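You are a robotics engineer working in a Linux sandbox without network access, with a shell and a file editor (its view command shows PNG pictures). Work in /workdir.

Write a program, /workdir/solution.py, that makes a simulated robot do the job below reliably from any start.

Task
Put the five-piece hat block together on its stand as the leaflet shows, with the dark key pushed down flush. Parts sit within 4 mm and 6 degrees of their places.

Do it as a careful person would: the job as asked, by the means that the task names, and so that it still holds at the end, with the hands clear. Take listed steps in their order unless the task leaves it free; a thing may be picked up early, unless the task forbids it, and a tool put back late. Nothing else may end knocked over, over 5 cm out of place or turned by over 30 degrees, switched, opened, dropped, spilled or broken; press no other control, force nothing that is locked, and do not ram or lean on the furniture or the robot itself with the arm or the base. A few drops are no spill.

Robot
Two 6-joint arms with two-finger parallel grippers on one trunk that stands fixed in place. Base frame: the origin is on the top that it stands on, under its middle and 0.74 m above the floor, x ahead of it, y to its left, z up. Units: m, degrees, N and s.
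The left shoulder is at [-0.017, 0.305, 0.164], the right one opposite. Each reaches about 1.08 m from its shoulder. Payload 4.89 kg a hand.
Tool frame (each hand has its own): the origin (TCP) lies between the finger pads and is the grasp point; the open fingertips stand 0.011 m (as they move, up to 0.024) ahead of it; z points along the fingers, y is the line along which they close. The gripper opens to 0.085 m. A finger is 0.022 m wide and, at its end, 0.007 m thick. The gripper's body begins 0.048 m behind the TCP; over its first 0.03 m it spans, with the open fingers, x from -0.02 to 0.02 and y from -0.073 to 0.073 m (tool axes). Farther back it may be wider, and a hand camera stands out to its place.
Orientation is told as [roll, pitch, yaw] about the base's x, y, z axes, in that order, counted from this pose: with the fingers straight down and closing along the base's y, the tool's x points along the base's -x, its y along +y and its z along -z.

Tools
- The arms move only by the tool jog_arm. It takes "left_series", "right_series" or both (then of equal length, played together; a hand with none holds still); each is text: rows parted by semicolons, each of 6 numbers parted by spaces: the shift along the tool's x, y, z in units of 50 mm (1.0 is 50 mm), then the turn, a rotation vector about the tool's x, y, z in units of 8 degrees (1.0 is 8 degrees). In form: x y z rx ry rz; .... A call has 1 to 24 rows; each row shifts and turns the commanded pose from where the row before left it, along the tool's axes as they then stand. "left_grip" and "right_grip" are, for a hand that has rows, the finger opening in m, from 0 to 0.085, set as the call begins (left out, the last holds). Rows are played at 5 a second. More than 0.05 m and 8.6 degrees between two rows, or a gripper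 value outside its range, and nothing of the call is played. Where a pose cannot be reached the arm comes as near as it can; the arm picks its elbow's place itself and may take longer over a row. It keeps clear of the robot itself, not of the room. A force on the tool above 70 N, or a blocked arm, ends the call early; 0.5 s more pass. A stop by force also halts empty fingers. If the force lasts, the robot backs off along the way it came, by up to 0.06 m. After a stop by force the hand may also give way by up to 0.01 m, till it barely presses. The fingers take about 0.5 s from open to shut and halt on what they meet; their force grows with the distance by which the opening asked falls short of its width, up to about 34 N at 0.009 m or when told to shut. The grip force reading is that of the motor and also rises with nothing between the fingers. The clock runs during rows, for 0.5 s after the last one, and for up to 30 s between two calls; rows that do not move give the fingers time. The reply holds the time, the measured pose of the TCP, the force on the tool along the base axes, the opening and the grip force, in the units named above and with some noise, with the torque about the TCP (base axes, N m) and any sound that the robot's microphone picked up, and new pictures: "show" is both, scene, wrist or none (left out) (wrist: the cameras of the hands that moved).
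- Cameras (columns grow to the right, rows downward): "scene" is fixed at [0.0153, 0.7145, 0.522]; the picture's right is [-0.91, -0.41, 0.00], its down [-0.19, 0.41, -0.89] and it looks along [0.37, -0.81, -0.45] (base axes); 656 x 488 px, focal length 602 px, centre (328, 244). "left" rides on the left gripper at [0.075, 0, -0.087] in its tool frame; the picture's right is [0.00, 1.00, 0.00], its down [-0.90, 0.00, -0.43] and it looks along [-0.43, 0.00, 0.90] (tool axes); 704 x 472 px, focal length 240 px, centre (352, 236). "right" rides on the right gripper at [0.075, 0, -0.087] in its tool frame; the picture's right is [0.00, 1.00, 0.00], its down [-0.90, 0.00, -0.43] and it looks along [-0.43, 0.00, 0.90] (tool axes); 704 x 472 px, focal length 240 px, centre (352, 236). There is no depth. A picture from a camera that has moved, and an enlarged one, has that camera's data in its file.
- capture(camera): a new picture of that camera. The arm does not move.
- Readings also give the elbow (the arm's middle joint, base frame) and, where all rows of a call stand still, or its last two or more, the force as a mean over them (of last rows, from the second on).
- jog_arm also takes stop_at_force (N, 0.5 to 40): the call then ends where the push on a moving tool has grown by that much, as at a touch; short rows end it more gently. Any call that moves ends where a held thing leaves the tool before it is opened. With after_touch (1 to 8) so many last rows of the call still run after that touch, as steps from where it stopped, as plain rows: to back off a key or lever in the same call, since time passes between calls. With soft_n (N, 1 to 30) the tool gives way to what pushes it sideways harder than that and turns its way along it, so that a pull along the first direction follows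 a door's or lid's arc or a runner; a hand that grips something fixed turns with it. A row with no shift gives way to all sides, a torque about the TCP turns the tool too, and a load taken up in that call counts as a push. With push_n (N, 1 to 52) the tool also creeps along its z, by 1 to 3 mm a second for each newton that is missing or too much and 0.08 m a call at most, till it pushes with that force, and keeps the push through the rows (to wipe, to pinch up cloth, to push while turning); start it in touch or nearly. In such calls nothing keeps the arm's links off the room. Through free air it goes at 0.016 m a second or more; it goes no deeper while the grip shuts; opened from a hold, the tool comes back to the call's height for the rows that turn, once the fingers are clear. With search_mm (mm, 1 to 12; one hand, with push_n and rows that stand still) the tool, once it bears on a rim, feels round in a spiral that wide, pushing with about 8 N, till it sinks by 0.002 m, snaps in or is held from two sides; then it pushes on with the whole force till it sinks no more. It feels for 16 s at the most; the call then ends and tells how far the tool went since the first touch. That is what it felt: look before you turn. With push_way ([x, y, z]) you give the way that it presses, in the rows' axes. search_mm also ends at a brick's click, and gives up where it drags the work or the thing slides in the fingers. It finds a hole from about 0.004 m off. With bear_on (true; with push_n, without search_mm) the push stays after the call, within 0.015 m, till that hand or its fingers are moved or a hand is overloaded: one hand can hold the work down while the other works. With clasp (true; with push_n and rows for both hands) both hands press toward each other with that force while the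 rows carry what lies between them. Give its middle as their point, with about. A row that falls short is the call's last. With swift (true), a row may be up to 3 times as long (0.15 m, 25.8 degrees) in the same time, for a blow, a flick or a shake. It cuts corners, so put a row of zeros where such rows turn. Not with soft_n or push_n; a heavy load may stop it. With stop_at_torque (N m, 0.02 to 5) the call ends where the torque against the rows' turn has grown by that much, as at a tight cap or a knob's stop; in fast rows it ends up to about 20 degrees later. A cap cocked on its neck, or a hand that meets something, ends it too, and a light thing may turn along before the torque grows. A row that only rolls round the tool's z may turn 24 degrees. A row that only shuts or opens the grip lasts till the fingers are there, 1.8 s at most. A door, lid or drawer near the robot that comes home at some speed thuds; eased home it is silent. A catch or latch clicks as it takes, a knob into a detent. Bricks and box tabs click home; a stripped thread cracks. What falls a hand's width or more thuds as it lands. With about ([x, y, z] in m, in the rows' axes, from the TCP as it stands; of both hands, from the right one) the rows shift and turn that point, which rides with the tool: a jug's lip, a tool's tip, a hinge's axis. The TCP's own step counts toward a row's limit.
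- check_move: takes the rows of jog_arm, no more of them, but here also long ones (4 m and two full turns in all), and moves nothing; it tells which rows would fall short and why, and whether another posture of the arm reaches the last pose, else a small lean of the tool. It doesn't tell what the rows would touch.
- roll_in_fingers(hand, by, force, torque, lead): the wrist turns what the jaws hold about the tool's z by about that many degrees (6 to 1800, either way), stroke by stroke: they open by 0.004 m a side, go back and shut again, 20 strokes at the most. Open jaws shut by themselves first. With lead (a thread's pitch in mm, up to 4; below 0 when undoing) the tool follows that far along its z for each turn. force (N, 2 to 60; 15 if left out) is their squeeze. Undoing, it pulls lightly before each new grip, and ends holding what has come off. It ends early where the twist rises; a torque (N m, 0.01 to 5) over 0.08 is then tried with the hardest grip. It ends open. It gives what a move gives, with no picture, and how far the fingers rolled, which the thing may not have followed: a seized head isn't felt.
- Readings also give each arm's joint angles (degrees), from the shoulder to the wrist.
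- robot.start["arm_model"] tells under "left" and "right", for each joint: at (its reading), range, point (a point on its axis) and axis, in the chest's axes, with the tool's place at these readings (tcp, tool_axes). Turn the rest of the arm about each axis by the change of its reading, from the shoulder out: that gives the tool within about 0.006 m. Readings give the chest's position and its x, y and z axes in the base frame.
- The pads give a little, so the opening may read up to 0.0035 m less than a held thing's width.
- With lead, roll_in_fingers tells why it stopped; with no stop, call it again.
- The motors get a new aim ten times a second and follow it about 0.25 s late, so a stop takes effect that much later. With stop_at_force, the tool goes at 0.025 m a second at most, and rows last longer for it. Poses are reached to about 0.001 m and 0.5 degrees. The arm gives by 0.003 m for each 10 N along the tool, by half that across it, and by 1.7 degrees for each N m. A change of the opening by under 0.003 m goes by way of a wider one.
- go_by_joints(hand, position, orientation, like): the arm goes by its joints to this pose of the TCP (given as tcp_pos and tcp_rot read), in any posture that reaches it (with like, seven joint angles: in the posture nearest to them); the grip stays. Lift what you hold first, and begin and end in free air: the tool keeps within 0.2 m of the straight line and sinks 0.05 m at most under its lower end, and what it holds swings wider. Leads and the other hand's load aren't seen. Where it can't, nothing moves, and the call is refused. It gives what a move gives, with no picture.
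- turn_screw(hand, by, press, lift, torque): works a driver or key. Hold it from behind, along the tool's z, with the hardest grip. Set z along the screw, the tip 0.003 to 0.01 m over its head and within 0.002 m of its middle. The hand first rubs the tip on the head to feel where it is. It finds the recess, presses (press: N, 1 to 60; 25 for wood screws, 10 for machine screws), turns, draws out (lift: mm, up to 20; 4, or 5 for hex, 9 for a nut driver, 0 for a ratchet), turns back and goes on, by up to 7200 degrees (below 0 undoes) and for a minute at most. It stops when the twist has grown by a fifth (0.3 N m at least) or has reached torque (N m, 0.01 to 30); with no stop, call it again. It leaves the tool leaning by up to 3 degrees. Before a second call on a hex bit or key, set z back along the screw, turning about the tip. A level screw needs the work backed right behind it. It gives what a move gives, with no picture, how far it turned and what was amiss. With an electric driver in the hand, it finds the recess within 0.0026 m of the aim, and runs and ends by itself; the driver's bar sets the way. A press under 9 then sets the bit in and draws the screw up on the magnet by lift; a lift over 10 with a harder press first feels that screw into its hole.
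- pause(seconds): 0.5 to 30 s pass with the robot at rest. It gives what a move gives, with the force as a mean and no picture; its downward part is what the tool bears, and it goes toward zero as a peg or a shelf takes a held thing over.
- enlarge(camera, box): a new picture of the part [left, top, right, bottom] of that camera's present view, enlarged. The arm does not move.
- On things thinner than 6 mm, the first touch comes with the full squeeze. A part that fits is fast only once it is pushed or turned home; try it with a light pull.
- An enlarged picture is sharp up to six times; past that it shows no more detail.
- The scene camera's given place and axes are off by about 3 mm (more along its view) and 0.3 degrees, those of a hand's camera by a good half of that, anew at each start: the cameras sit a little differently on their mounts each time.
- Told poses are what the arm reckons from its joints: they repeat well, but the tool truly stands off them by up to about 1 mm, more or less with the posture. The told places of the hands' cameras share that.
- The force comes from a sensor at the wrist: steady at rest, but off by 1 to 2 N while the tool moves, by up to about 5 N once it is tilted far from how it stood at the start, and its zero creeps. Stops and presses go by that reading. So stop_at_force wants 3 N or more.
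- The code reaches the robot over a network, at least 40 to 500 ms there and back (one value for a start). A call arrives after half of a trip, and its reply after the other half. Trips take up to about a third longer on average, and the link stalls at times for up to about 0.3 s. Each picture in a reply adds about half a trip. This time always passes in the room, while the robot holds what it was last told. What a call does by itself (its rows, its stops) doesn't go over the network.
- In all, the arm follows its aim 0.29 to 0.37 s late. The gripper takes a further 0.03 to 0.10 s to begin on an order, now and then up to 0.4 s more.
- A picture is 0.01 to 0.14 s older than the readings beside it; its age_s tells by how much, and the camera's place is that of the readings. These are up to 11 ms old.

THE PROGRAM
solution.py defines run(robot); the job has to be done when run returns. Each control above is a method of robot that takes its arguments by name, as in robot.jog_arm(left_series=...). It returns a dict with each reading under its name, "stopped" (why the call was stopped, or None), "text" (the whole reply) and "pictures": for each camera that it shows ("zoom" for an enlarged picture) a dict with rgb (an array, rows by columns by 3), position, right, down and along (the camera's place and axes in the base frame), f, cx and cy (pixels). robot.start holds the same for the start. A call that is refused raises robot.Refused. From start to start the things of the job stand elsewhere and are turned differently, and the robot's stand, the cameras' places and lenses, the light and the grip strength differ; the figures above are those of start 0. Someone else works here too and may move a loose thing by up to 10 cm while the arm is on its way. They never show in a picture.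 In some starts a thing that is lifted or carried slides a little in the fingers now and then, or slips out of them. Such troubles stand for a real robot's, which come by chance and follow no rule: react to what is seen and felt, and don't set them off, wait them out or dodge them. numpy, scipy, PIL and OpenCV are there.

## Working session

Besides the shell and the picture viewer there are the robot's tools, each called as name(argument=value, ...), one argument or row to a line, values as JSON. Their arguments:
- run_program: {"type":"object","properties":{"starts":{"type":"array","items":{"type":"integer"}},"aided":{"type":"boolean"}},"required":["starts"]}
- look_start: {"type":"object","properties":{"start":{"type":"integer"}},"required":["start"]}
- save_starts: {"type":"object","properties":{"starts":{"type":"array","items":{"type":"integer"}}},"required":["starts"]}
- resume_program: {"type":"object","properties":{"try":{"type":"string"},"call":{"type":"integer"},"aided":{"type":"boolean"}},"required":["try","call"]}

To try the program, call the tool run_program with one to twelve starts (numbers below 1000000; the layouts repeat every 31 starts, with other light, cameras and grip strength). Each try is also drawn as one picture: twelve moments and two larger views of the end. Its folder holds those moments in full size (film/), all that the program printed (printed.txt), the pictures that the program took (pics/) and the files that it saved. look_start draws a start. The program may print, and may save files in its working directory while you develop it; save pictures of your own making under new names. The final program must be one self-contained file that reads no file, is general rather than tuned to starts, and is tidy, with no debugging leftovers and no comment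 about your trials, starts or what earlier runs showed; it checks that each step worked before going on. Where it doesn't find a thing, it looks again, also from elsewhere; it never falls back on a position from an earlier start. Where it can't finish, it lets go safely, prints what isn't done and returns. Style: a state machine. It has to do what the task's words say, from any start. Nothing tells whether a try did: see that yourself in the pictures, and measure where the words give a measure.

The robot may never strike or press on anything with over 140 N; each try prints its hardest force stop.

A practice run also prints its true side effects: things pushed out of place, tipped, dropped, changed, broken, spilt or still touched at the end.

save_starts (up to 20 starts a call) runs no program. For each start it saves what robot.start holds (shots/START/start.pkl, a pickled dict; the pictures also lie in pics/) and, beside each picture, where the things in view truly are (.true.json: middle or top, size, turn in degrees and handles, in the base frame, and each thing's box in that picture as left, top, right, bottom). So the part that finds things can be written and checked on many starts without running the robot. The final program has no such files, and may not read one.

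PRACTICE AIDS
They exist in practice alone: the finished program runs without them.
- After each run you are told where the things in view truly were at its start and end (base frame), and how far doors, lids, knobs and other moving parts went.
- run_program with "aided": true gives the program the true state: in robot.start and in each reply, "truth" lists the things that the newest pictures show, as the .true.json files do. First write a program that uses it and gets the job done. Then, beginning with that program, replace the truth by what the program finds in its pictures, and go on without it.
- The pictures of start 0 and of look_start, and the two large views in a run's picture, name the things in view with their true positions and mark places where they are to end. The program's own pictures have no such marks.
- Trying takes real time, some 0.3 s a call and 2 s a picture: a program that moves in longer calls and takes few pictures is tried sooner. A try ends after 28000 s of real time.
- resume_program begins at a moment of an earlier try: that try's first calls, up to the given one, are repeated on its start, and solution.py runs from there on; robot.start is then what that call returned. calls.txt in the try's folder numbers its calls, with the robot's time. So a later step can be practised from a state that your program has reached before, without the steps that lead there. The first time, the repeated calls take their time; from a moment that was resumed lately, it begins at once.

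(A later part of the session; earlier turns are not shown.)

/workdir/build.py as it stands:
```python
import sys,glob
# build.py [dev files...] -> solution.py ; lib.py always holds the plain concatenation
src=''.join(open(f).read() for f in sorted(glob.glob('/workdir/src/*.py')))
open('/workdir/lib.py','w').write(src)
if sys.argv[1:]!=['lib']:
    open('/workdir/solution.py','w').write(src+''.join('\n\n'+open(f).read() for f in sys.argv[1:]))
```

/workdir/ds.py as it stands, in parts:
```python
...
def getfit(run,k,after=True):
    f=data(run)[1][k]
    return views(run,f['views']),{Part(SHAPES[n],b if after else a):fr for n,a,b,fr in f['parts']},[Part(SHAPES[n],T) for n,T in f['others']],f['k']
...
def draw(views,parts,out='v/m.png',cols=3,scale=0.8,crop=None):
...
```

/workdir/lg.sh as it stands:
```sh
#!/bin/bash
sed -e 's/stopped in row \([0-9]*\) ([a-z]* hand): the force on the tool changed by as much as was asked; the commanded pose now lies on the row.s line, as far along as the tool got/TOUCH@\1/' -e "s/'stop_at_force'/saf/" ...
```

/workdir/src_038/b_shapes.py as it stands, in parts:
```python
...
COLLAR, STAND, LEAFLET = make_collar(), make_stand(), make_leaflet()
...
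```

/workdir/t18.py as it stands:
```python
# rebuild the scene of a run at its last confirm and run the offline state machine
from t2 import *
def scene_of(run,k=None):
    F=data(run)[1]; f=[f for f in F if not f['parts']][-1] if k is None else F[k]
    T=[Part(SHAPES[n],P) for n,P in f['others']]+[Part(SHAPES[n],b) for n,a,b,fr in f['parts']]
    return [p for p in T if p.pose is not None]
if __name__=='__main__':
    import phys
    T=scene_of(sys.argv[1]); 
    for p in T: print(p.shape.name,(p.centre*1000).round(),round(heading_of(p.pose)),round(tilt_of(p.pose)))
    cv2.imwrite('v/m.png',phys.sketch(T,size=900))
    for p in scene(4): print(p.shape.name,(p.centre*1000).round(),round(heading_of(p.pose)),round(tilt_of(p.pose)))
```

View /workdir/runs/038_start192/film.png

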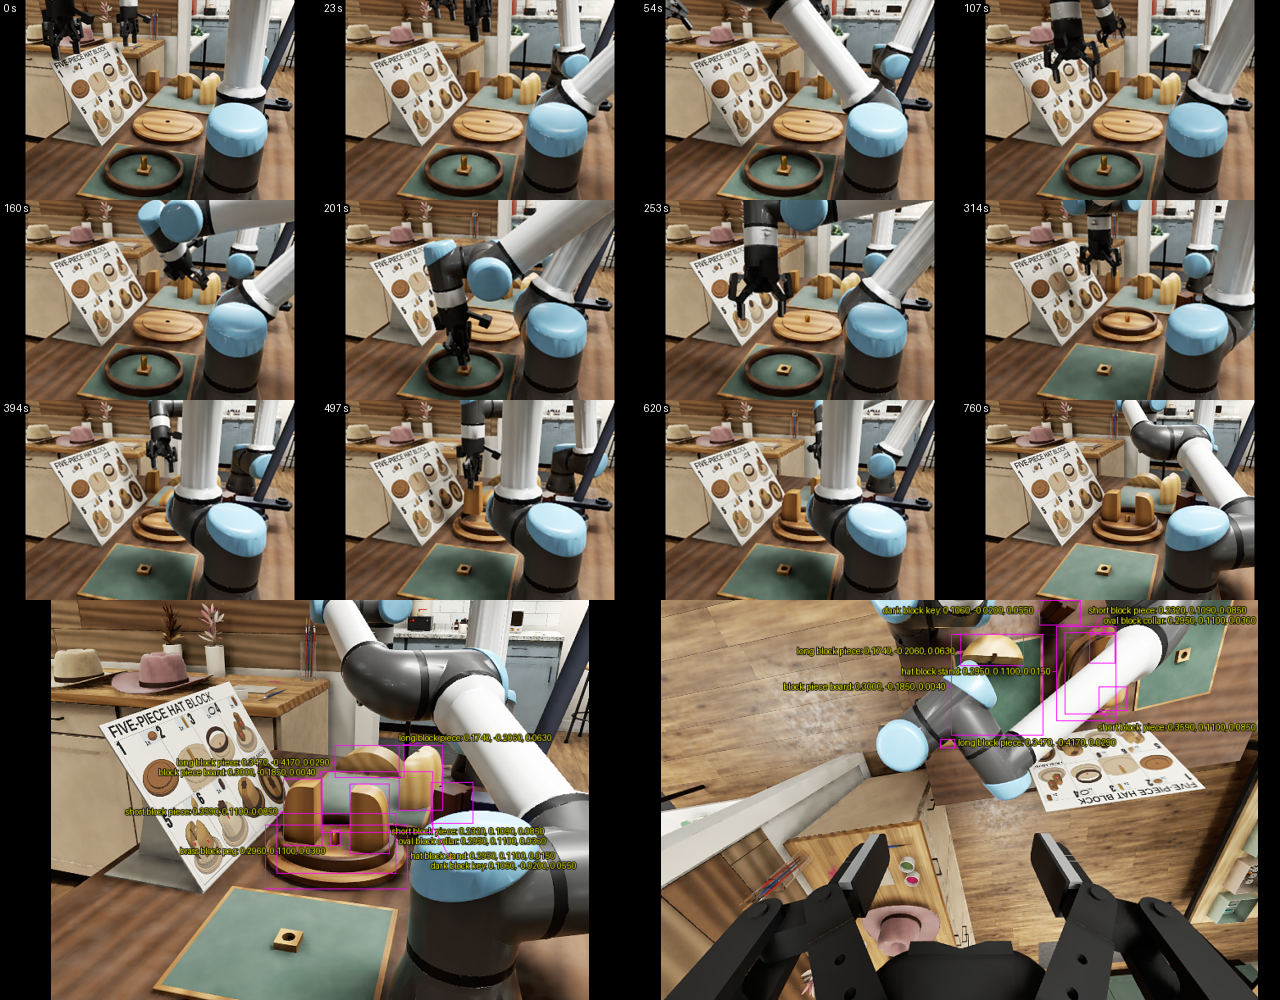

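```bash
cd /workdir && ./lg.sh 038_start210 | cut -c1-200 | head -150
```

```text
== find real 0s cpu 1s
 search leaflet 9 (600.2 33.8 0.0|-0.0 -0.0 -1.0) [583. 34. 133.] m0.50 2.8s
 search stand 9 (345.9 9.8 -0.0|0.0 0.0 -0.1) [346. 10. 15.] m0.45 2.8s
 search long piece 9 (359.8 -223.1 7.6|0.7 -0.0 -1.0) [ 361. -173. 63.] m0.54 3.8s
 search long piece 9 (332.1 -361.5 8.0|0.3 -0.1 -91.0) [ 383. -362. 63.] m0.49 4.0s
 search piece board 9 (329.8 -267.2 -0.0|-0.0 0.0 -1.0) [ 330. -267. 4.] m0.58 2.3s
 search collar board 9 (338.6 290.9 -0.0|0.0 0.0 -7.5) [339. 291. 4.] m0.60 2.2s
 search collar 9 (319.0 347.9 6.8|0.9 -0.8 68.9) [319. 348. 19.] m0.41 2.5s
 search short piece 9 (240.6 -300.2 9.2|-0.4 -0.2 11.9) [ 302. -287. 64.] m0.55 3.3s
 search short piece 9 (571.5 -236.9 -1.8|0.1 -0.4 -100.0) [ 561. -299. 54.] m0.46 3.4s
 search key 9 (192.6 -181.9 3.3|0.2 -0.2 153.5) [ 193. -182. 58.] m0.45 2.9s
 search peg 9 (289.3 122.5 8.5|-169.7 86.8 -91.7) [294. 146. 7.] m0.28 2.1s
 search collar 13 (319.3 347.4 6.7|0.3 -0.8 69.5) [319. 347. 19.] m0.41 3.5s
 search collar 3 (320.0 346.9 9.0|-0.2 -0.2 69.8) [320. 347. 21.] m0.49 1.1s
 search peg 13 (292.3 120.3 13.4|145.1 82.4 -130.5) [295. 144. 11.] m0.28 2.9s
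 search peg 3 (289.3 120.6 9.7|80.8 87.6 161.9) [293. 144. 10.] m0.54 0.5s
 fit#0 [0, 1, 2, 3, 4, 5, 6, 7, 8, 9, 10, 11, 12]
 leafle q0.57/4.74 (600.8 33.5 0.6|-0.0 -0.0 -1.0) d [ 0.7 -0.2 0.5] [-0. -0. 0.1]
 stand q0.44/14.59 (344.4 10.5 0.0|0.0 0.1 -0.8) d [-1.5 0.8 0. ] [ 0. 0.1 -0.7]
 long p q0.56/5.67 (359.7 -223.2 8.6|0.4 0.1 -0.8) d [0. 0.2 0.7] [-0.3 0.2 0.2]
 long p q0.53/4.81 (332.2 -362.8 8.5|0.3 -0.0 -91.0) d [ 0.1 -1.3 0.5] [ 0. -0. -0.]
 piece q0.68/11.88 (329.0 -267.0 -0.3|0.0 0.0 -0.8) d [-0.8 0.2 -0.2] [0. 0. 0.1]
 collar q0.67/12.63 (336.8 288.8 -0.4|0.0 0.0 -7.5) d [-1.9 -2.1 -0.4] [ 0. 0. -0.]
 collar q0.44/9.31 (318.1 347.2 8.2|1.0 -0.7 68.5) d [-1.7 0.1 -0.9] [ 0.9 0.9 -1.4]
 short q0.56/2.84 (240.4 -300.2 8.4|-0.6 -0.6 12.0) d [-0.6 0.1 -0.4] [-0.1 -0.4 0.1]
 short q0.54/2.19 (572.2 -236.5 -0.4|-0.1 -0.6 -99.3) d [1.6 0.4 1.6] [-0.2 0.2 0.7]
 key q0.43/6.49 (193.6 -182.2 8.0|0.2 -0.0 153.2) d [ 0.9 -0.2 4.7] [-0.1 -0.1 -0.3]
 peg q0.34/1.16 (287.0 119.8 7.3|-71.4 87.1 8.9) d [-2.1 -0.9 -2.2] [-0.3 -5.2 -0.8]
 mounts [-1.2 -1.4 -0.2 0.1 0. -0.1] [-1. -0. -6.8 0. -0.1 -0.1]
 at call 75
== choose real 453s cpu 57s
 plan left peg 12 ('seat', '(294.0 161.2 28.1|180.0 19.1 80.3)', '(344.4 10.5 6.0|0.1 0.0 59.2)', 'cost 11.4', 0.041999999999999996) 0.6s
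== prepare real 454s cpu 57s
 fit#1 [19, 20, 21]
 peg q0.76/0.41 (289.3 120.2 8.7|-89.3 -86.0 -9.4) d [2. 0.5 1. ] [-0.2 4.1 1. ]
 stand q0.15/0.34 (340.3 5.8 0.0|0.0 0.1 -0.7) d [-4.2 -4.7 -0. ] [ 0. -0. 0.1]
 confirm#2 [] sta0.19/3.9 col0.58/6.5 col0.57/6.7 peg0.59/5.4
 plan left peg 12 ('seat', '(296.3 165.3 27.2|-180.0 -30.0 -98.7)', '(340.3 5.8 6.0|0.1 -0.0 89.3)', 'cost 10.8', 0.03) 0.6s
== approach real 512s cpu 59s
 play left 3 {} grip 0.030 -> None tcp [300.5 140.4 91.9] miss [ 0. 0. -0.1] F [ 0.4 0. -0.5] w 0.0303
 fit#3 [23]
 peg q0.71/0.14 (289.5 120.0 8.6|-178.1 -90.0 79.3) d [ 0.2 -0.1 -0.1] [-0.1 0. -0.1]
 at call 100
== take real 526s cpu 59s
 play left 12 {saf: 6} -> None tcp [297.1 164.8 27.5] miss [ 0.6 -0.4 0.4] F [ 1. -0.4 1.1] w 0.0303
 play left 1 {} grip 0.020 -> None tcp [296.5 165.9 26.4] miss [0. 0. 0.] F [ 0.2 -0.4 0.9] w 0.0204
 play left 3 {} grip 0.000 -> None tcp [296.6 165.9 26.6] miss [0.1 0. 0.2] F [ 0.7 -0.4 1.6] w 0.0156
== carry real 541s cpu 59s
 at call 110
== put real 563s cpu 59s
 fit#4 [24]
 peg q0.51/0.10 (341.4 4.7 58.5|-0.9 0.8 89.2) d [ 0.2 -0.7 -6.6] [-0.4 -0.7 -0. ]
 stand q0.31/0.61 (335.8 10.0 0.1|0.0 0.1 0.1) d [-4.4 4.2 0. ] [0. 0. 0.8]
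 play left 4 {saf: 6} -> None tcp [336. 27.7 91.3] miss [-0.1 -0.6 0.1] F [0. 0.3 0.9] w 0.0156
 SLID [0.2 0.1 0.1] [ 0.1 -12.2 -0.1] 0.3s
 fit#5 [25]
 peg q0.54/0.11 (336.3 -1.2 39.6|-0.2 12.0 90.2) d [ 0.1 0. -3.2] [-0.2 -0.3 0. ]
 stand q0.43/0.68 (331.9 6.3 0.1|0.0 0.1 0.9) d [-3.9 -3.7 0. ] [0. 0. 0.8]
 play left 4 {saf: 8} -> None tcp [332.4 23.9 94.9] miss [0.5 0.1 0.2] F [0.5 0.1 0. ] w 0.0156
 play left 2 {saf: 8} -> None tcp [332.2 23.6 89.9] miss [ 0.3 -0.2 0.2] F [ 0.3 -0.1 0.6] w 0.0156
 play left 18 {saf: 6, 'soft_n': 4} -> TOUCH@7 tcp [332.2 23.7 82. ] miss [ 0. -0.1 27.3] F [ 0.8 -0.5 2.8] w 0.0156
 play left 5 {'push_n': 12, 'search_mm': 5, 'push_way': [0.7325428987873789, 0.016631493542633102, 0.6805176668233717]} -> None tcp [337.1 21.3 81.9] miss [ 4.9 -2.4 -0.1] F [1.1 3.3 9.4] w 0.0156
 fit#6 [26]
 peg q0.49/0.11 (336.3 4.2 37.1|-0.2 -0.8 91.0) d [0.2 0.6 1.8] [ 0.7 -0.1 0. ]
 stand q0.39/0.81 (324.7 -1.6 0.1|0.1 0.1 1.5) d [-7.3 -7.9 0. ] [0. 0. 0.6]
 play left 3 {saf: 6} -> None tcp [324.4 15.6 92.1] miss [ 0.1 -0. -0.5] F [0.8 0.4 0.4] w 0.0156
 fit#7 [27]
 peg q0.51/0.10 (324.5 -0.9 39.4|1.0 -0.5 91.5) d [0.1 0.5 2. ] [ 0.5 0.5 -0. ]
 stand q0.66/0.81 (320.2 -5.9 0.1|0.1 0.1 0.6) d [-4.4 -4.4 0. ] [ 0. -0. -0.9]
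 play left 2 {saf: 8} -> None tcp [320.1 10.4 90.6] miss [ 0.3 -0.6 0.1] F [0.8 0.5 0.1] w 0.0156
 play left 2 {saf: 8} -> None tcp [319.7 11.1 85.9] miss [-0.1 0.1 0.4] F [0.1 0.5 0.1] w 0.0156
 play left 18 {saf: 6, 'soft_n': 4} -> TOUCH@6 tcp [319.9 10.6 80.2] miss [ 0.2 -0.5 29.7] F [ 0.7 -0.1 1.5] w 0.0156
 play left 5 {'push_n': 12, 'search_mm': 5, 'push_way': [0.747798090498532, 0.009269857512936297, 0.6638614957869142]} -> None tcp [321. 7.1 77.6] miss [ 1.1 -3.5 -2.6] F [ 2.6 -2.8 5. ] w 0.0156
 fit#8 [28]
 peg q0.50/0.10 (319.7 -9.2 38.0|1.7 0.0 89.8) d [0.1 0.6 1.5] [ 0.6 0.6 -0. ]
 stand q0.66/0.77 (319.4 -5.2 0.1|0.1 0.1 -0.1) d [-0.9 0.7 -0. ] [ 0. -0. -0.7]
 play left 1 {saf: 6} -> None tcp [318.8 11.3 89.6] miss [-0. -0.1 0.7] F [ 1. 0. -0.4] w 0.0156
 fit#9 [29]
 peg q0.50/0.10 (319.1 -3.9 38.1|0.5 -1.2 89.9) d [-0. 0.5 -0.4] [0.5 0.2 0. ]
 stand q0.66/0.79 (319.6 -4.5 0.1|0.1 0.1 -0.5) d [0.2 0.7 0. ] [-0. -0. -0.4]
 play left 1 {saf: 8} -> None tcp [319.3 11.8 89.2] miss [ 0.2 -0. 0.1] F [0.7 0.1 0.2] w 0.0156
 play left 2 {saf: 8} -> None tcp [318.8 12.4 84.1] miss [-0.3 0.6 -0. ] F [0.7 0.1 0.6] w 0.0156
 play left 18 {saf: 6, 'soft_n': 4} -> TOUCH@6 tcp [320.1 11.4 78.7] miss [ 1.3 -0.9 29.5] F [ 1. -0.4 1.9] w 0.0156
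 play left 5 {'push_n': 12, 'search_mm': 5, 'push_way': [0.759271307334881, -0.006814767111626707, 0.65073853490261]} -> None tcp [326.6 9.8 77.2] miss [ 6.5 -1.6 -1.5] F [-3. 2.2 5.3] w 0.016
!! Setback: the peg would not go in
 at call 156
== recover real 754s cpu 62s
== carry real 758s cpu 62s
 at call 161
== put real 777s cpu 62s
 fit#10 [30]
 peg q0.53/0.09 (290.2 120.6 61.7|179.6 -88.9 81.9) d [0.3 0.7 3.2] [-1. 0.2 0. ]
== carry real 780s cpu 62s
 at call 165
== put real 795s cpu 63s
 fit#11 [31]
 peg q0.52/0.09 (316.5 198.4 67.0|-172.3 -89.3 -27.0) d [ 0.5 -0.2 1. ] [ 0.2 0.6 -0.1]
== carry real 799s cpu 63s
!! Setback: there is no place for the peg
 at call 167
== recover real 799s cpu 63s
== carry real 804s cpu 63s
!! Setback: there is no place for the peg
 at call 169
== recover real 804s cpu 64s
== carry real 808s cpu 64s
!! Setback: there is no place for the peg
 at call 171
== recover real 808s cpu 64s
== carry real 812s cpu 64s
!! Setback: there is no place for the peg
 at call 173
== recover real 813s cpu 65s
== carry real 816s cpu 65s
!! Setback: there is no place for the peg
 at call 175
== recover real 817s cpu 65s
== carry real 821s cpu 65s
!! Setback: there is no place for the peg
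 at call 177
== recover real 822s cpu 65s
== carry real 826s cpu 65s
!! Setback: there is no place for the peg
 at call 179
== recover real 826s cpu 66s
== carry real 831s cpu 66s
!! Setback: there is no place for the peg
 at call 181
== recover real 831s cpu 66s
== carry real 835s cpu 66s
!! Setback: there is no place for the peg
 at call 183
== recover real 835s cpu 66s
== carry real 839s cpu 66s
!! Setback: there is no place for the peg
 at call 185
== recover real 840s cpu 67s
== carry real 843s cpu 67s
!! Setback: there is no place for the peg
 at call 187
== recover real 844s cpu 67s
== carry real 848s cpu 67s
!! Setback: there is no place for the peg
 at call 189
== recover real 848s cpu 68s
== carry real 853s cpu 68s
!! Setback: there is no place for the peg
 at call 191
== recover real 853s cpu 68s
== carry real 857s cpu 68s
```

View /workdir/runs/038_start210/film.png

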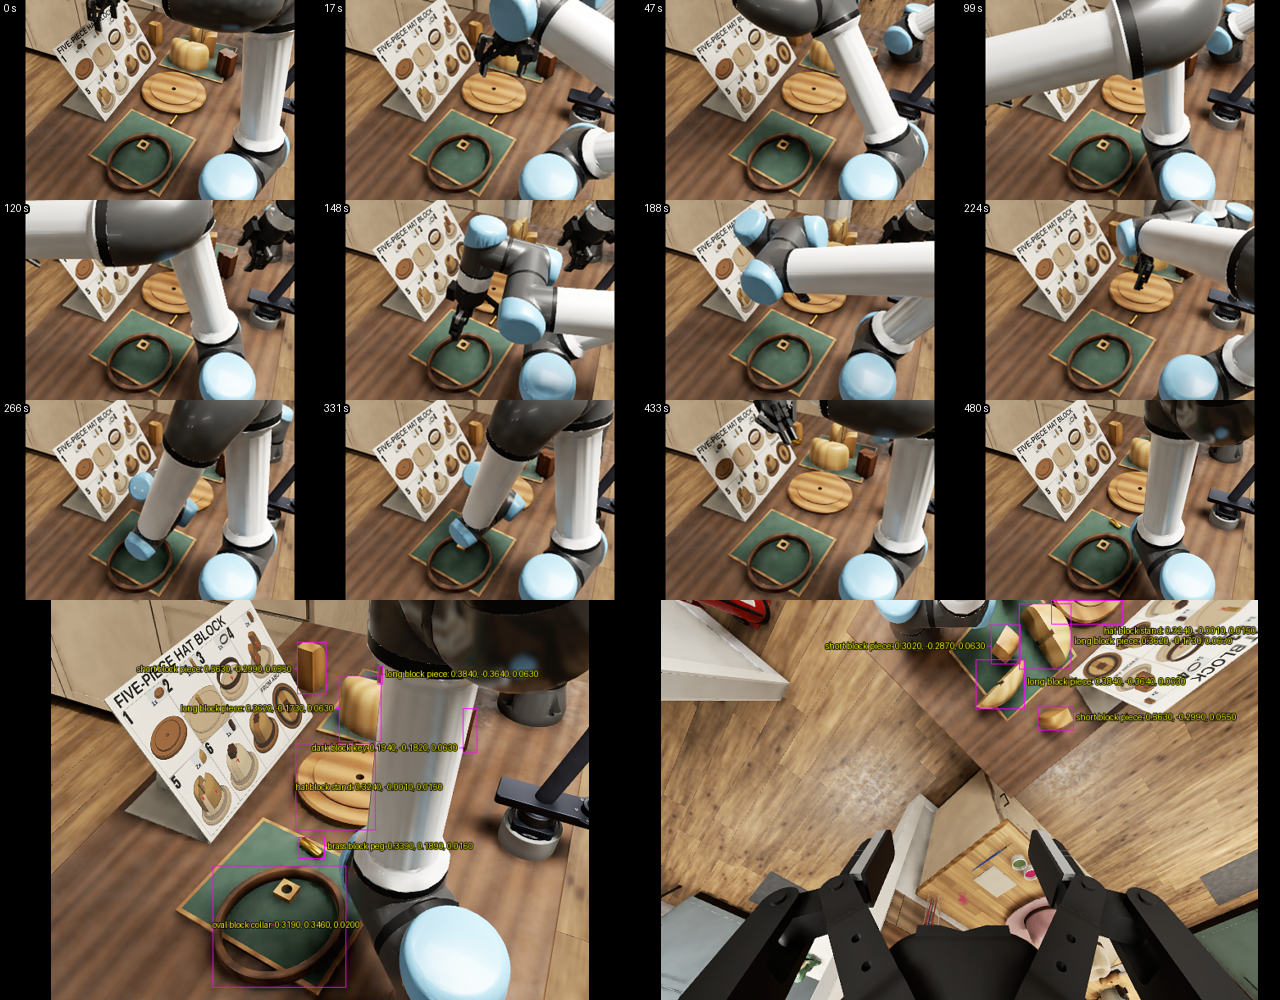

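```bash
cd /workdir && ls *.py | tr '\n' ' '; cat ds.py | head -80; cat t19.py
```

```text
build.py cj.py drops.py ds.py e1.py e2.py e3.py e4.py e5.py e6.py e7.py ed.py fake.py lib.py m1.py m10.py m11.py m2.py m3.py m4.py m5.py m6.py m7.py m8.py m9.py meas.py mkfix.py mkresume.py mont.py phys.py sf.py solution.py st.py t1.py t10.py t11.py t12.py t13.py t14.py t15.py t16.py t17.py t18.py t19.py t2.py t20.py t21.py t22.py t23.py t24.py t25.py t26.py t27.py t28.py t3.py t30.py t31.py t32.py t33.py t34.py t35.py t36.py t37.py t38.py t4.py t5.py t6.py t7.py t8.py t9.py tab.py tools.py why.py """survey datasets and truth"""
import pickle,json,glob,re,os,numpy as np,cv2
import lib
from lib import *
NAMES={'hat block stand':'stand','oval block collar':'collar','brass block peg':'peg','long block piece':'long piece','short block piece':'short piece','dark block key':'key','hat block leaflet':'leaflet','collar board':'collar board','block piece board':'piece board'}
EXTRA={1:[('key',None)],10:[('peg',None)],13:[('key',None)]}
def truth(s):
    th={}
    for c in ['scene','left','right']:
        for t in json.load(open(f'/workdir/shots/{s%31}/pics/000_{c}.true.json'))['things']:
            th[(t['name'],tuple(t['centre']))]=t
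    return [dict(t,name=NAMES.get(t['name'],t['name'])) for t in th.values()]
SHAPES={x.name:x for x in (PEG,COLLAR,SHORT,LONG,KEY,STAND,LEAFLET,PIECE_BOARD,COLLAR_BOARD)}
_C={}
def data(run):
    if run not in _C:
        L=pickle.load(open(f'/workdir/runs/{run}/views.pkl','rb')); _C.clear(); _C[run]=L if isinstance(L,tuple) else (L,[])
    return _C[run]
_H={}
def hands(run):
    if run not in _H:
        _H[run]=[c[1]['camera'] for c in pickle.load(open(f'/workdir/runs/{run}/calls.pkl','rb')) if c[0] in ('capture','enlarge')]
    return _H[run]
MOUNTS={}
def views(run,which=None):
    L=data(run)[0]; out=[]
    for k in (range(len(L)) if which is None else which):
        p=dict(L[k][0])
        if p['rgb'].ndim<3: p['rgb']=cv2.imdecode(p['rgb'],1)
        h=hands(run)[k]; out.append(View(p,L[k][1],h,MOUNTS.get(h,p.get('mount',np.eye(4)))))
    return out
def getfit(run,k,after=True):
    f=data(run)[1][k]
    return views(run,f['views']),{Part(SHAPES[n],b if after else a):fr for n,a,b,fr in f['parts']},[Part(SHAPES[n],T) for n,T in f['others']],f['k']
def truth_parts(s):
    out=[]
    for t in truth(s):
        sh=SHAPES[t['name']]; h=t['yaw']+(-90 if sh is LONG else 90); R=turn('z',h)
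        if t['tilt']>45: R=R@(turn('x',90) if sh is not PEG else turn('y',t['tilt']))
        p=Part(sh,R); p.pose=pose_of(np.array(t['centre'])-p.centre)@R
        if sh is LEAFLET: p.pose=shift(*t['centre'][:2])@R
        if sh is COLLAR_BOARD: p.pose[2,3]=0
        out.append(p)
    return out
def draw(views,parts,out='v/m.png',cols=3,scale=0.8,crop=None):
    ims=[]
    for v in views:
        im=cv2.resize(v.rgb[:,:,::-1],None,fx=2,fy=2,interpolation=cv2.INTER_CUBIC)
        for p in parts:
            if p.pose is None: continue
            k=p.shape.edges_seen_from(apply(inverse(p.pose),v.eye)); X=apply(p.pose,p.shape.points[k]); ok=v.shows(X)
            for q in parts:
                if q is not p and q.pose is not None: ok&=~q.hides(X,v.eye)
            for u in v.project(X[ok])*2+0.5: cv2.circle(im,(int(u[0]*8),int(u[1]*8)),8,(255,255,0),-1,cv2.LINE_AA,3)
        if crop is not None:
            u=v.project(np.array([crop[:3]]))[0]*2; h=int(2*v.focal*crop[3]/np.linalg.norm(v.eye-crop[:3]))
            im=cv2.getRectSubPix(im,(int(h*3),int(h*2)),tuple(np.clip(u,0,1400).astype(float)))
        ims.append(cv2.resize(im,(int(680*scale),int(480*scale)),interpolation=cv2.INTER_AREA))
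    while len(ims)%cols: ims.append(ims[0]*0)
    cv2.imwrite(out,np.vstack([np.hstack(ims[i:i+cols]) for i in range(0,len(ims),cols)]))
from t18 import *
import collections
def job_of(run,layout,k=None):
    robot=fake.Fake(layout); C=pickle.load(open(f'runs/{run}/calls.pkl','rb')); r=[c[2] for c in C if isinstance(c[2],dict) and 'left_tcp_pos' in c[2]][-1]
    job=Job(robot); robot.job=job; T=scene_of(run,k)
    for th in job.cell.things:
        m=[p for p in T if p.shape is th.shape]
        if m: th.pose=m[0].pose; T.remove(m[0])
    for a in job.cell.arms:
        a.read(r); robot.T[a.hand]=a.pose
    robot.r.update({k:v for k,v in r.items() if k!='pictures'})
    job.cell.ceiling=0
    for p in job.parts:
        if job.in_place(p): p.seat=inverse(job.stand.pose)@p.pose
    return job
if __name__=='__main__':
    job=job_of('024_start97',4); cell=job.cell; L,R=cell.arms; print(L.joints,R.joints)
    print('range',cell.base_turn(R,R.joints[0],-60),cell.base_turn(R,R.joints[0],80),[cell.berth(R,p) for p in (OWN_SIDE,TURNED_BACK)])
    key=job.parts[-1]; short=job.due[0]
    import inspect
    why=collections.Counter()
    def tracer(f,e,a):
        if f.f_code.co_name!='is_free': return None
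        def local(f,e,a):
            if e=='return' and not a:
                t=f.f_locals.get('thing'); line=open('lib.py').read().split('\n')[f.f_lineno-2].strip()[:70]
                why[(f.f_back.f_code.co_name,line,t.shape.name if t and 'thing' in line or 'nearest' in line else '')]+=1
            return local
        return local
    for part in (key,short):
      goals=free_spots(cell,part,np.eye(4))
      for arm in cell.arms:
        with arm.supposed_at(cell.berth(arm)), cell.other(arm).supposed_at(cell.berth(cell.other(arm))):
            O=list({id(o.grasp):o for o in transfers(arm,part,goals)}.values()); why.clear()
            sys.settrace(tracer); ok=[o for o in O if can_take(cell,o,0.003)]; sys.settrace(None)
            print(part.shape.name,arm.hand,len(O),len(ok))
            for k,v in why.most_common(9): print('   ',v,k)
```

```bash
cd /workdir && ./lg.sh 038_start213 | cut -c1-200 | grep -v '^ play' | tail -n +45 | head -150
```

```text
 peg q0.49/0.07 (319.5 59.2 65.9|-0.6 -0.5 67.7) d [ 0.2 -0.3 0.1] [-0.2 -0.8 0. ]
 stand q0.77/1.24 (317.8 60.4 0.1|-0.0 0.1 7.7) d [-0.1 1.5 0. ] [ 0. -0. 0.2]
 fit#6 [14]
 peg q0.45/0.07 (317.5 60.4 38.4|0.4 0.4 67.2) d [-0.1 -0.2 0.7] [-0. 0.4 0. ]
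 stand q0.77/1.04 (318.6 60.0 0.1|0.0 0.1 7.5) d [ 0.8 -0.4 0. ] [ 0. -0. -0.2]
== release real 373s cpu 44s
== check real 379s cpu 44s
 fit#7 [15, 16]
 stand q0.72/3.14 (317.5 58.5 0.1|0.0 0.1 7.5) d [-1.2 -1.5 0. ] [ 0. -0. 0.]
 fit#8 [15, 16]
 stand q0.72/2.97 (317.3 58.4 0.2|0.0 0.1 7.5) d [-0.2 -0.1 0. ] [ 0. -0. 0.]
 peg q0.59/0.15 (317.5 58.3 5.9|0.1 0.1 67.8) d [ 0.1 0.1 -0.2] [-0. 0. 0.1]
 confirm#9 [] sta0.59/11.2 lon0.63/3.9 pie0.68/3.1 col0.56/5.9 col0.56/7.8 peg0.48/3.3
 at call 85
== choose real 406s cpu 44s
 plan left collar 1 ('seat', '(400.8 260.2 39.2|179.2 -0.1 -152.5)', '(317.3 58.4 24.2|0.0 0.1 7.5)', 'cost 1.1', 0.038) 0.1s
== prepare real 406s cpu 44s
 fit#10 [18, 19]
 collar q0.60/2.84 (349.1 333.4 10.4|0.4 -0.5 -0.4) d [ 0.3 -1.4 1.3] [-0.3 -0.9 -1.5]
 fit#11 [18, 19]
 collar q0.59/2.86 (348.7 333.0 8.0|0.0 -0.0 -0.2) d [-0.4 -0.4 0. ] [ 0. -0. 0.2]
 confirm#12 [] sta0.62/3.3 col0.82/8.0 col0.46/12.9
 plan left collar 1 ('seat', '(399.0 257.5 39.4|180.0 0.0 -153.7)', '(317.3 58.4 24.2|0.0 0.1 7.5)', 'cost 0.8', 0.038) 0.1s
== approach real 443s cpu 45s
 fit#13 [21]
 collar q0.63/1.25 (348.4 333.8 8.4|0.4 -0.3 -0.7) d [-0.4 0.7 0.4] [ 0.4 -0.3 -0.5]
 at call 102
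== take real 459s cpu 45s
== carry real 476s cpu 45s
 at call 110
== put real 485s cpu 45s
 fit#14 [22]
 collar q0.70/0.69 (318.3 58.4 73.1|0.1 0.7 7.5) d [-0.2 -0.2 -0.2] [-0.3 0.6 -0. ]
 stand q0.79/0.78 (317.7 59.2 0.2|0.0 0.1 7.5) d [0.4 0.7 0. ] [ 0. 0. -0.1]
 fit#15 [23]
 collar q0.69/0.69 (317.7 58.6 40.8|0.1 0.3 7.3) d [-0.2 -0.1 0. ] [-0.1 0.1 -0.2]
 stand q0.77/0.48 (317.8 59.2 0.2|0.0 0.1 7.5) d [0.2 0.1 0. ] [-0. -0. 0.1]
== release real 524s cpu 47s
== check real 529s cpu 47s
 fit#16 [24, 25]
 stand q0.60/5.17 (318.1 58.6 0.2|-0.0 0.1 8.2) d [ 0.3 -0.7 0. ] [-0. 0. 0.7]
 fit#17 [24, 25]
 stand q0.67/2.39 (317.3 58.0 0.2|0.0 0.1 7.6) d [-0.9 -0.6 0. ] [ 0. -0. -0.7]
 peg q0.57/0.14 (317.5 57.9 6.0|0.2 0.1 68.7) d [-0.9 -0.6 0.1] [0. 0. 0.2]
 collar q0.62/2.41 (318.4 58.8 23.9|0.1 -0.1 9.5) d [-0.1 -0.3 -0.2] [-0. -0.4 1.3]
 confirm#18 [] sta0.52/6.7 lon0.55/4.8 lon0.53/3.3 pie0.49/4.2 col0.46/8.4 sho0.75/6.9 key0.60/10.0 peg0.47/3.2
 at call 139
== choose real 564s cpu 48s
 plan right short piece 2 None 0.0s
 plan left short piece 2 None 0.0s
 plan right short piece 2 None 0.0s
 plan left short piece 2 None 0.0s
 plan right short piece 2 ('seat', '(366.6 -244.4 102.9|179.9 0.1 -126.1)', '(317.3 58.0 30.2|0.0 0.1 7.6)', 'cost 1.1', 0.069) 0.1s
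== prepare real 564s cpu 48s
 fit#19 [27, 28]
 short q0.87/0.60 (333.4 -290.8 8.7|0.1 0.0 54.1) d [1. 0.5 0. ] [-0.1 0.1 0.2]
 fit#20 [27, 28]
 short q0.87/0.60 (333.5 -290.7 8.0|0.0 0.0 54.1) d [0.1 0.1 0. ] [ 0. 0. -0.]
 confirm#21 [] lon0.73/4.6 lon0.56/3.5 pie0.85/3.5 sho0.73/2.9 sho0.78/6.2 key0.49/7.4
 plan right short piece 2 ('seat', '(367.5 -243.7 102.3|-180.0 0.0 54.1)', '(317.3 58.0 30.2|-0.0 -0.1 -172.4)', 'cost 1.0', 0.069) 0.1s
== approach real 600s cpu 49s
 fit#22 [30]
 short q0.87/0.23 (333.8 -290.4 8.4|-0.0 0.1 54.2) d [0.3 0.5 0.3] [-0.1 0. 0.1]
 at call 156
== take real 612s cpu 49s
== carry real 632s cpu 49s
 at call 167
== put real 656s cpu 49s
 fit#23 [31]
 short q0.75/0.19 (322.1 58.8 80.7|0.1 -0.2 -172.3) d [0.1 0.1 0. ] [-0. 0.2 0. ]
 stand q0.74/1.60 (317.5 59.1 0.2|-0.0 0.1 7.1) d [0.2 1.1 0. ] [-0. -0. -0.4]
 fit#24 [32]
 short q0.76/0.18 (322.7 59.5 55.8|0.2 -0.2 -172.8) d [ 0. 0.1 -0.1] [-0.1 0. -0. ]
 stand q0.73/1.54 (317.8 59.2 0.2|-0.0 0.1 7.1) d [0.3 0.1 0. ] [ 0. -0. -0.]
== release real 699s cpu 50s
== check real 704s cpu 50s
 fit#25 [33, 34]
 stand q0.67/4.33 (318.1 59.2 0.2|-0.0 0.1 7.0) d [ 0.3 -0.1 0. ] [-0. -0. -0.1]
 fit#26 [33, 34]
 stand q0.81/1.87 (319.1 59.5 0.2|-0.0 0.1 7.6) d [ 1.1 0.4 -0. ] [-0. -0. 0.6]
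 peg q0.56/0.16 (319.3 59.4 5.9|0.2 0.1 68.2) d [ 1. 0.4 -0.1] [ 0. 0. -0.]
 collar q0.72/1.84 (318.8 60.3 24.1|0.2 0.1 8.8) d [-0.4 0.4 0.1] [ 0.1 0.2 -0.1]
 short q0.79/0.47 (318.1 59.7 30.3|0.0 -0.2 -172.9) d [0.9 0.6 0. ] [-0. -0.1 0. ]
 confirm#27 [] sta0.72/7.1 lon0.66/3.8 lon0.61/2.9 pie0.73/5.4 col0.55/9.1 sho0.73/5.0 sho0.75/5.0 key0.74/10.7 peg0.38/3.2
 at call 199
== choose real 727s cpu 51s
 plan right short piece 1 None 0.0s
 plan left short piece 1 None 0.0s
 plan right short piece 1 None 0.0s
 plan left short piece 1 None 0.0s
 plan right short piece 1 None 0.0s
 plan left short piece 1 None 0.0s
 plan right short piece 1 None 0.0s
 plan left short piece 1 None 0.0s
 plan right short piece 30 None 0.3s
 plan left short piece 30 None 0.3s
 plan right short piece 30 None 0.3s
 plan left short piece 30 None 0.3s
 plan right short piece 1 None 0.0s
 plan left short piece 1 None 0.0s
 plan right short piece 1 None 0.0s
 plan left short piece 1 None 0.0s
 plan right short piece 30 None 0.3s
 plan left short piece 30 None 0.3s
 plan right short piece 30 None 0.3s
 plan left short piece 30 None 0.3s
 plan right short piece 1 None 0.0s
 plan left short piece 1 None 0.0s
 plan right short piece 1 None 0.0s
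 plan left short piece 1 None 0.0s
 plan right short piece 30 None 0.1s
 plan left short piece 30 None 0.1s
 plan right short piece 30 None 0.1s
 plan left short piece 30 None 0.1s
 plan right short piece 1 None 0.0s
 plan left short piece 1 None 0.0s
 plan right short piece 1 ('seat', '(156.7 -10.1 27.2|-180.0 -60.0 -69.1)', '(319.2 59.5 30.2|-0.0 0.1 7.6)', 'cost 10.5', 0.068) 0.3s
 plan right short piece 30 ('spot', '(135.9 -105.2 33.8|179.0 0.6 -34.5)', '(130.7 -114.1 21.5|-90.0 0.0 20.9)', 'cost 4.4', 0.085) 2.9s
== prepare real 732s cpu 56s
 fit#28 [36, 37, 38]
 short q0.91/1.31 (148.0 -187.5 21.6|-89.9 -0.1 55.7) d [ 1.2 1. -1.1] [ 0.7 -1. 0.2]
 confirm#29 [] sta0.52/4.4 lon0.64/4.9 pie0.60/4.7 col0.44/5.0 sho0.87/6.6 sho0.77/4.4 key0.65/5.2 peg0.36/3.0
 plan right short piece 1 ('spot', '(136.9 -104.3 32.7|-179.9 0.1 -34.3)', '(130.7 -114.1 21.5|-90.0 0.0 20.9)', 'cost 4.2', 0.085) 0.1s
== approach real 782s cpu 57s
 fit#30 [40]
 short q0.84/0.43 (147.9 -187.7 22.1|-89.9 0.2 55.7) d [ 0. -0.2 0.1] [-0.3 0.2 -0.1]
 at call 222
== take real 795s cpu 57s
== carry real 810s cpu 57s
 at call 230
== put real 815s cpu 57s
 fit#31 [41]
 short q0.81/0.31 (130.9 -113.9 70.9|-90.0 -0.0 20.9) d [-0.1 0.4 0.4] [-0. -0.3 0.1]
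 fit#32 [42]
 short q0.83/0.31 (131.0 -113.4 37.7|-90.1 -0.2 20.9) d [-0.1 0.2 -0. ] [ 0. -0.2 0. ]
== release real 845s cpu 59s
 at call 246
== choose real 850s cpu 59s
 plan right short piece 1 None 0.0s
 plan left short piece 1 None 0.0s
 plan right short piece 1 ('seat', '(157.1 -10.3 26.8|179.6 -60.1 -68.7)', '(319.2 59.5 30.2|-0.0 0.1 7.6)', 'cost 10.5', 0.068) 0.2s
== prepare real 850s cpu 59s
 fit#33 [43, 44, 45]
 short q0.29/1.27 (130.5 -115.7 25.4|-89.2 2.5 20.9) d [-0.5 -1.4 2.2] [-0. 2.5 -0. ]
!! The short piece is not where it was.
== find real 894s cpu 60s
 search short piece 4 (87.7 -60.2 22.4|-89.9 0.1 22.8) [125. 15. 22.] m0.66 1.1s
 at call 277
== choose real 945s cpu 64s
 plan right short piece 1 None 0.0s
```

View /workdir/runs/038_start213/film.png

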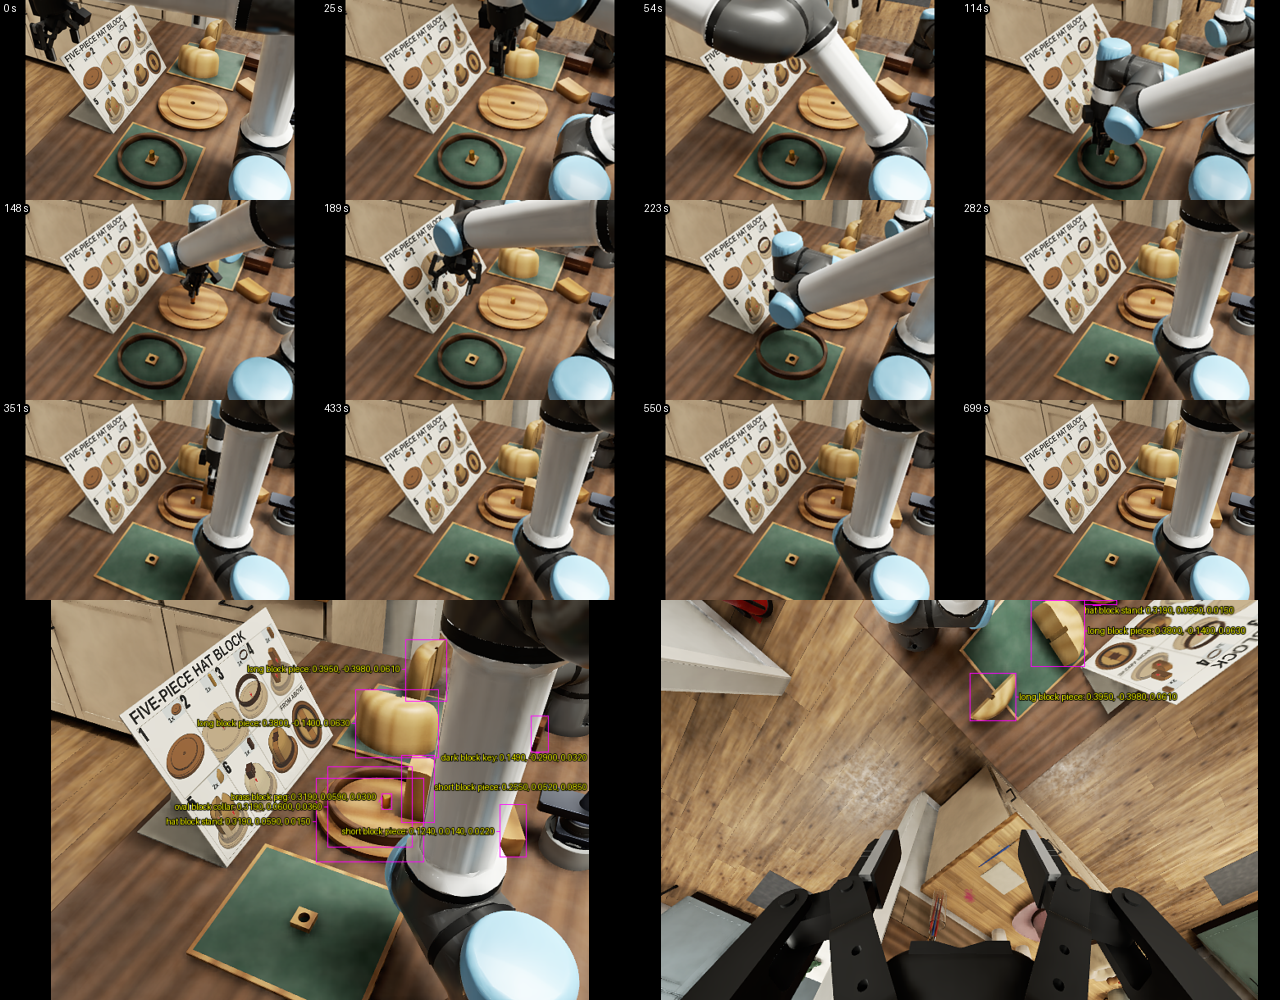

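```bash
cd /workdir && python3 build.py lib && cat > t39.py <<'E'
from ds import *
run='038_start210'; ims=[]
for k in (1,4,5,7,8,9):
    V,fr,others,kw=getfit(run,k)
    draw(V[-1:],list(fr)+[o for o in others if o.shape in (COLLAR,)],'v/a.png',cols=1,scale=0.95); ims.append(cv2.imread('v/a.png'))
cv2.imwrite('v/m.png',np.vstack([np.hstack(ims[i:i+3]) for i in (0,3)]))
E
python3 t39.py
```

```text
(no output)
```

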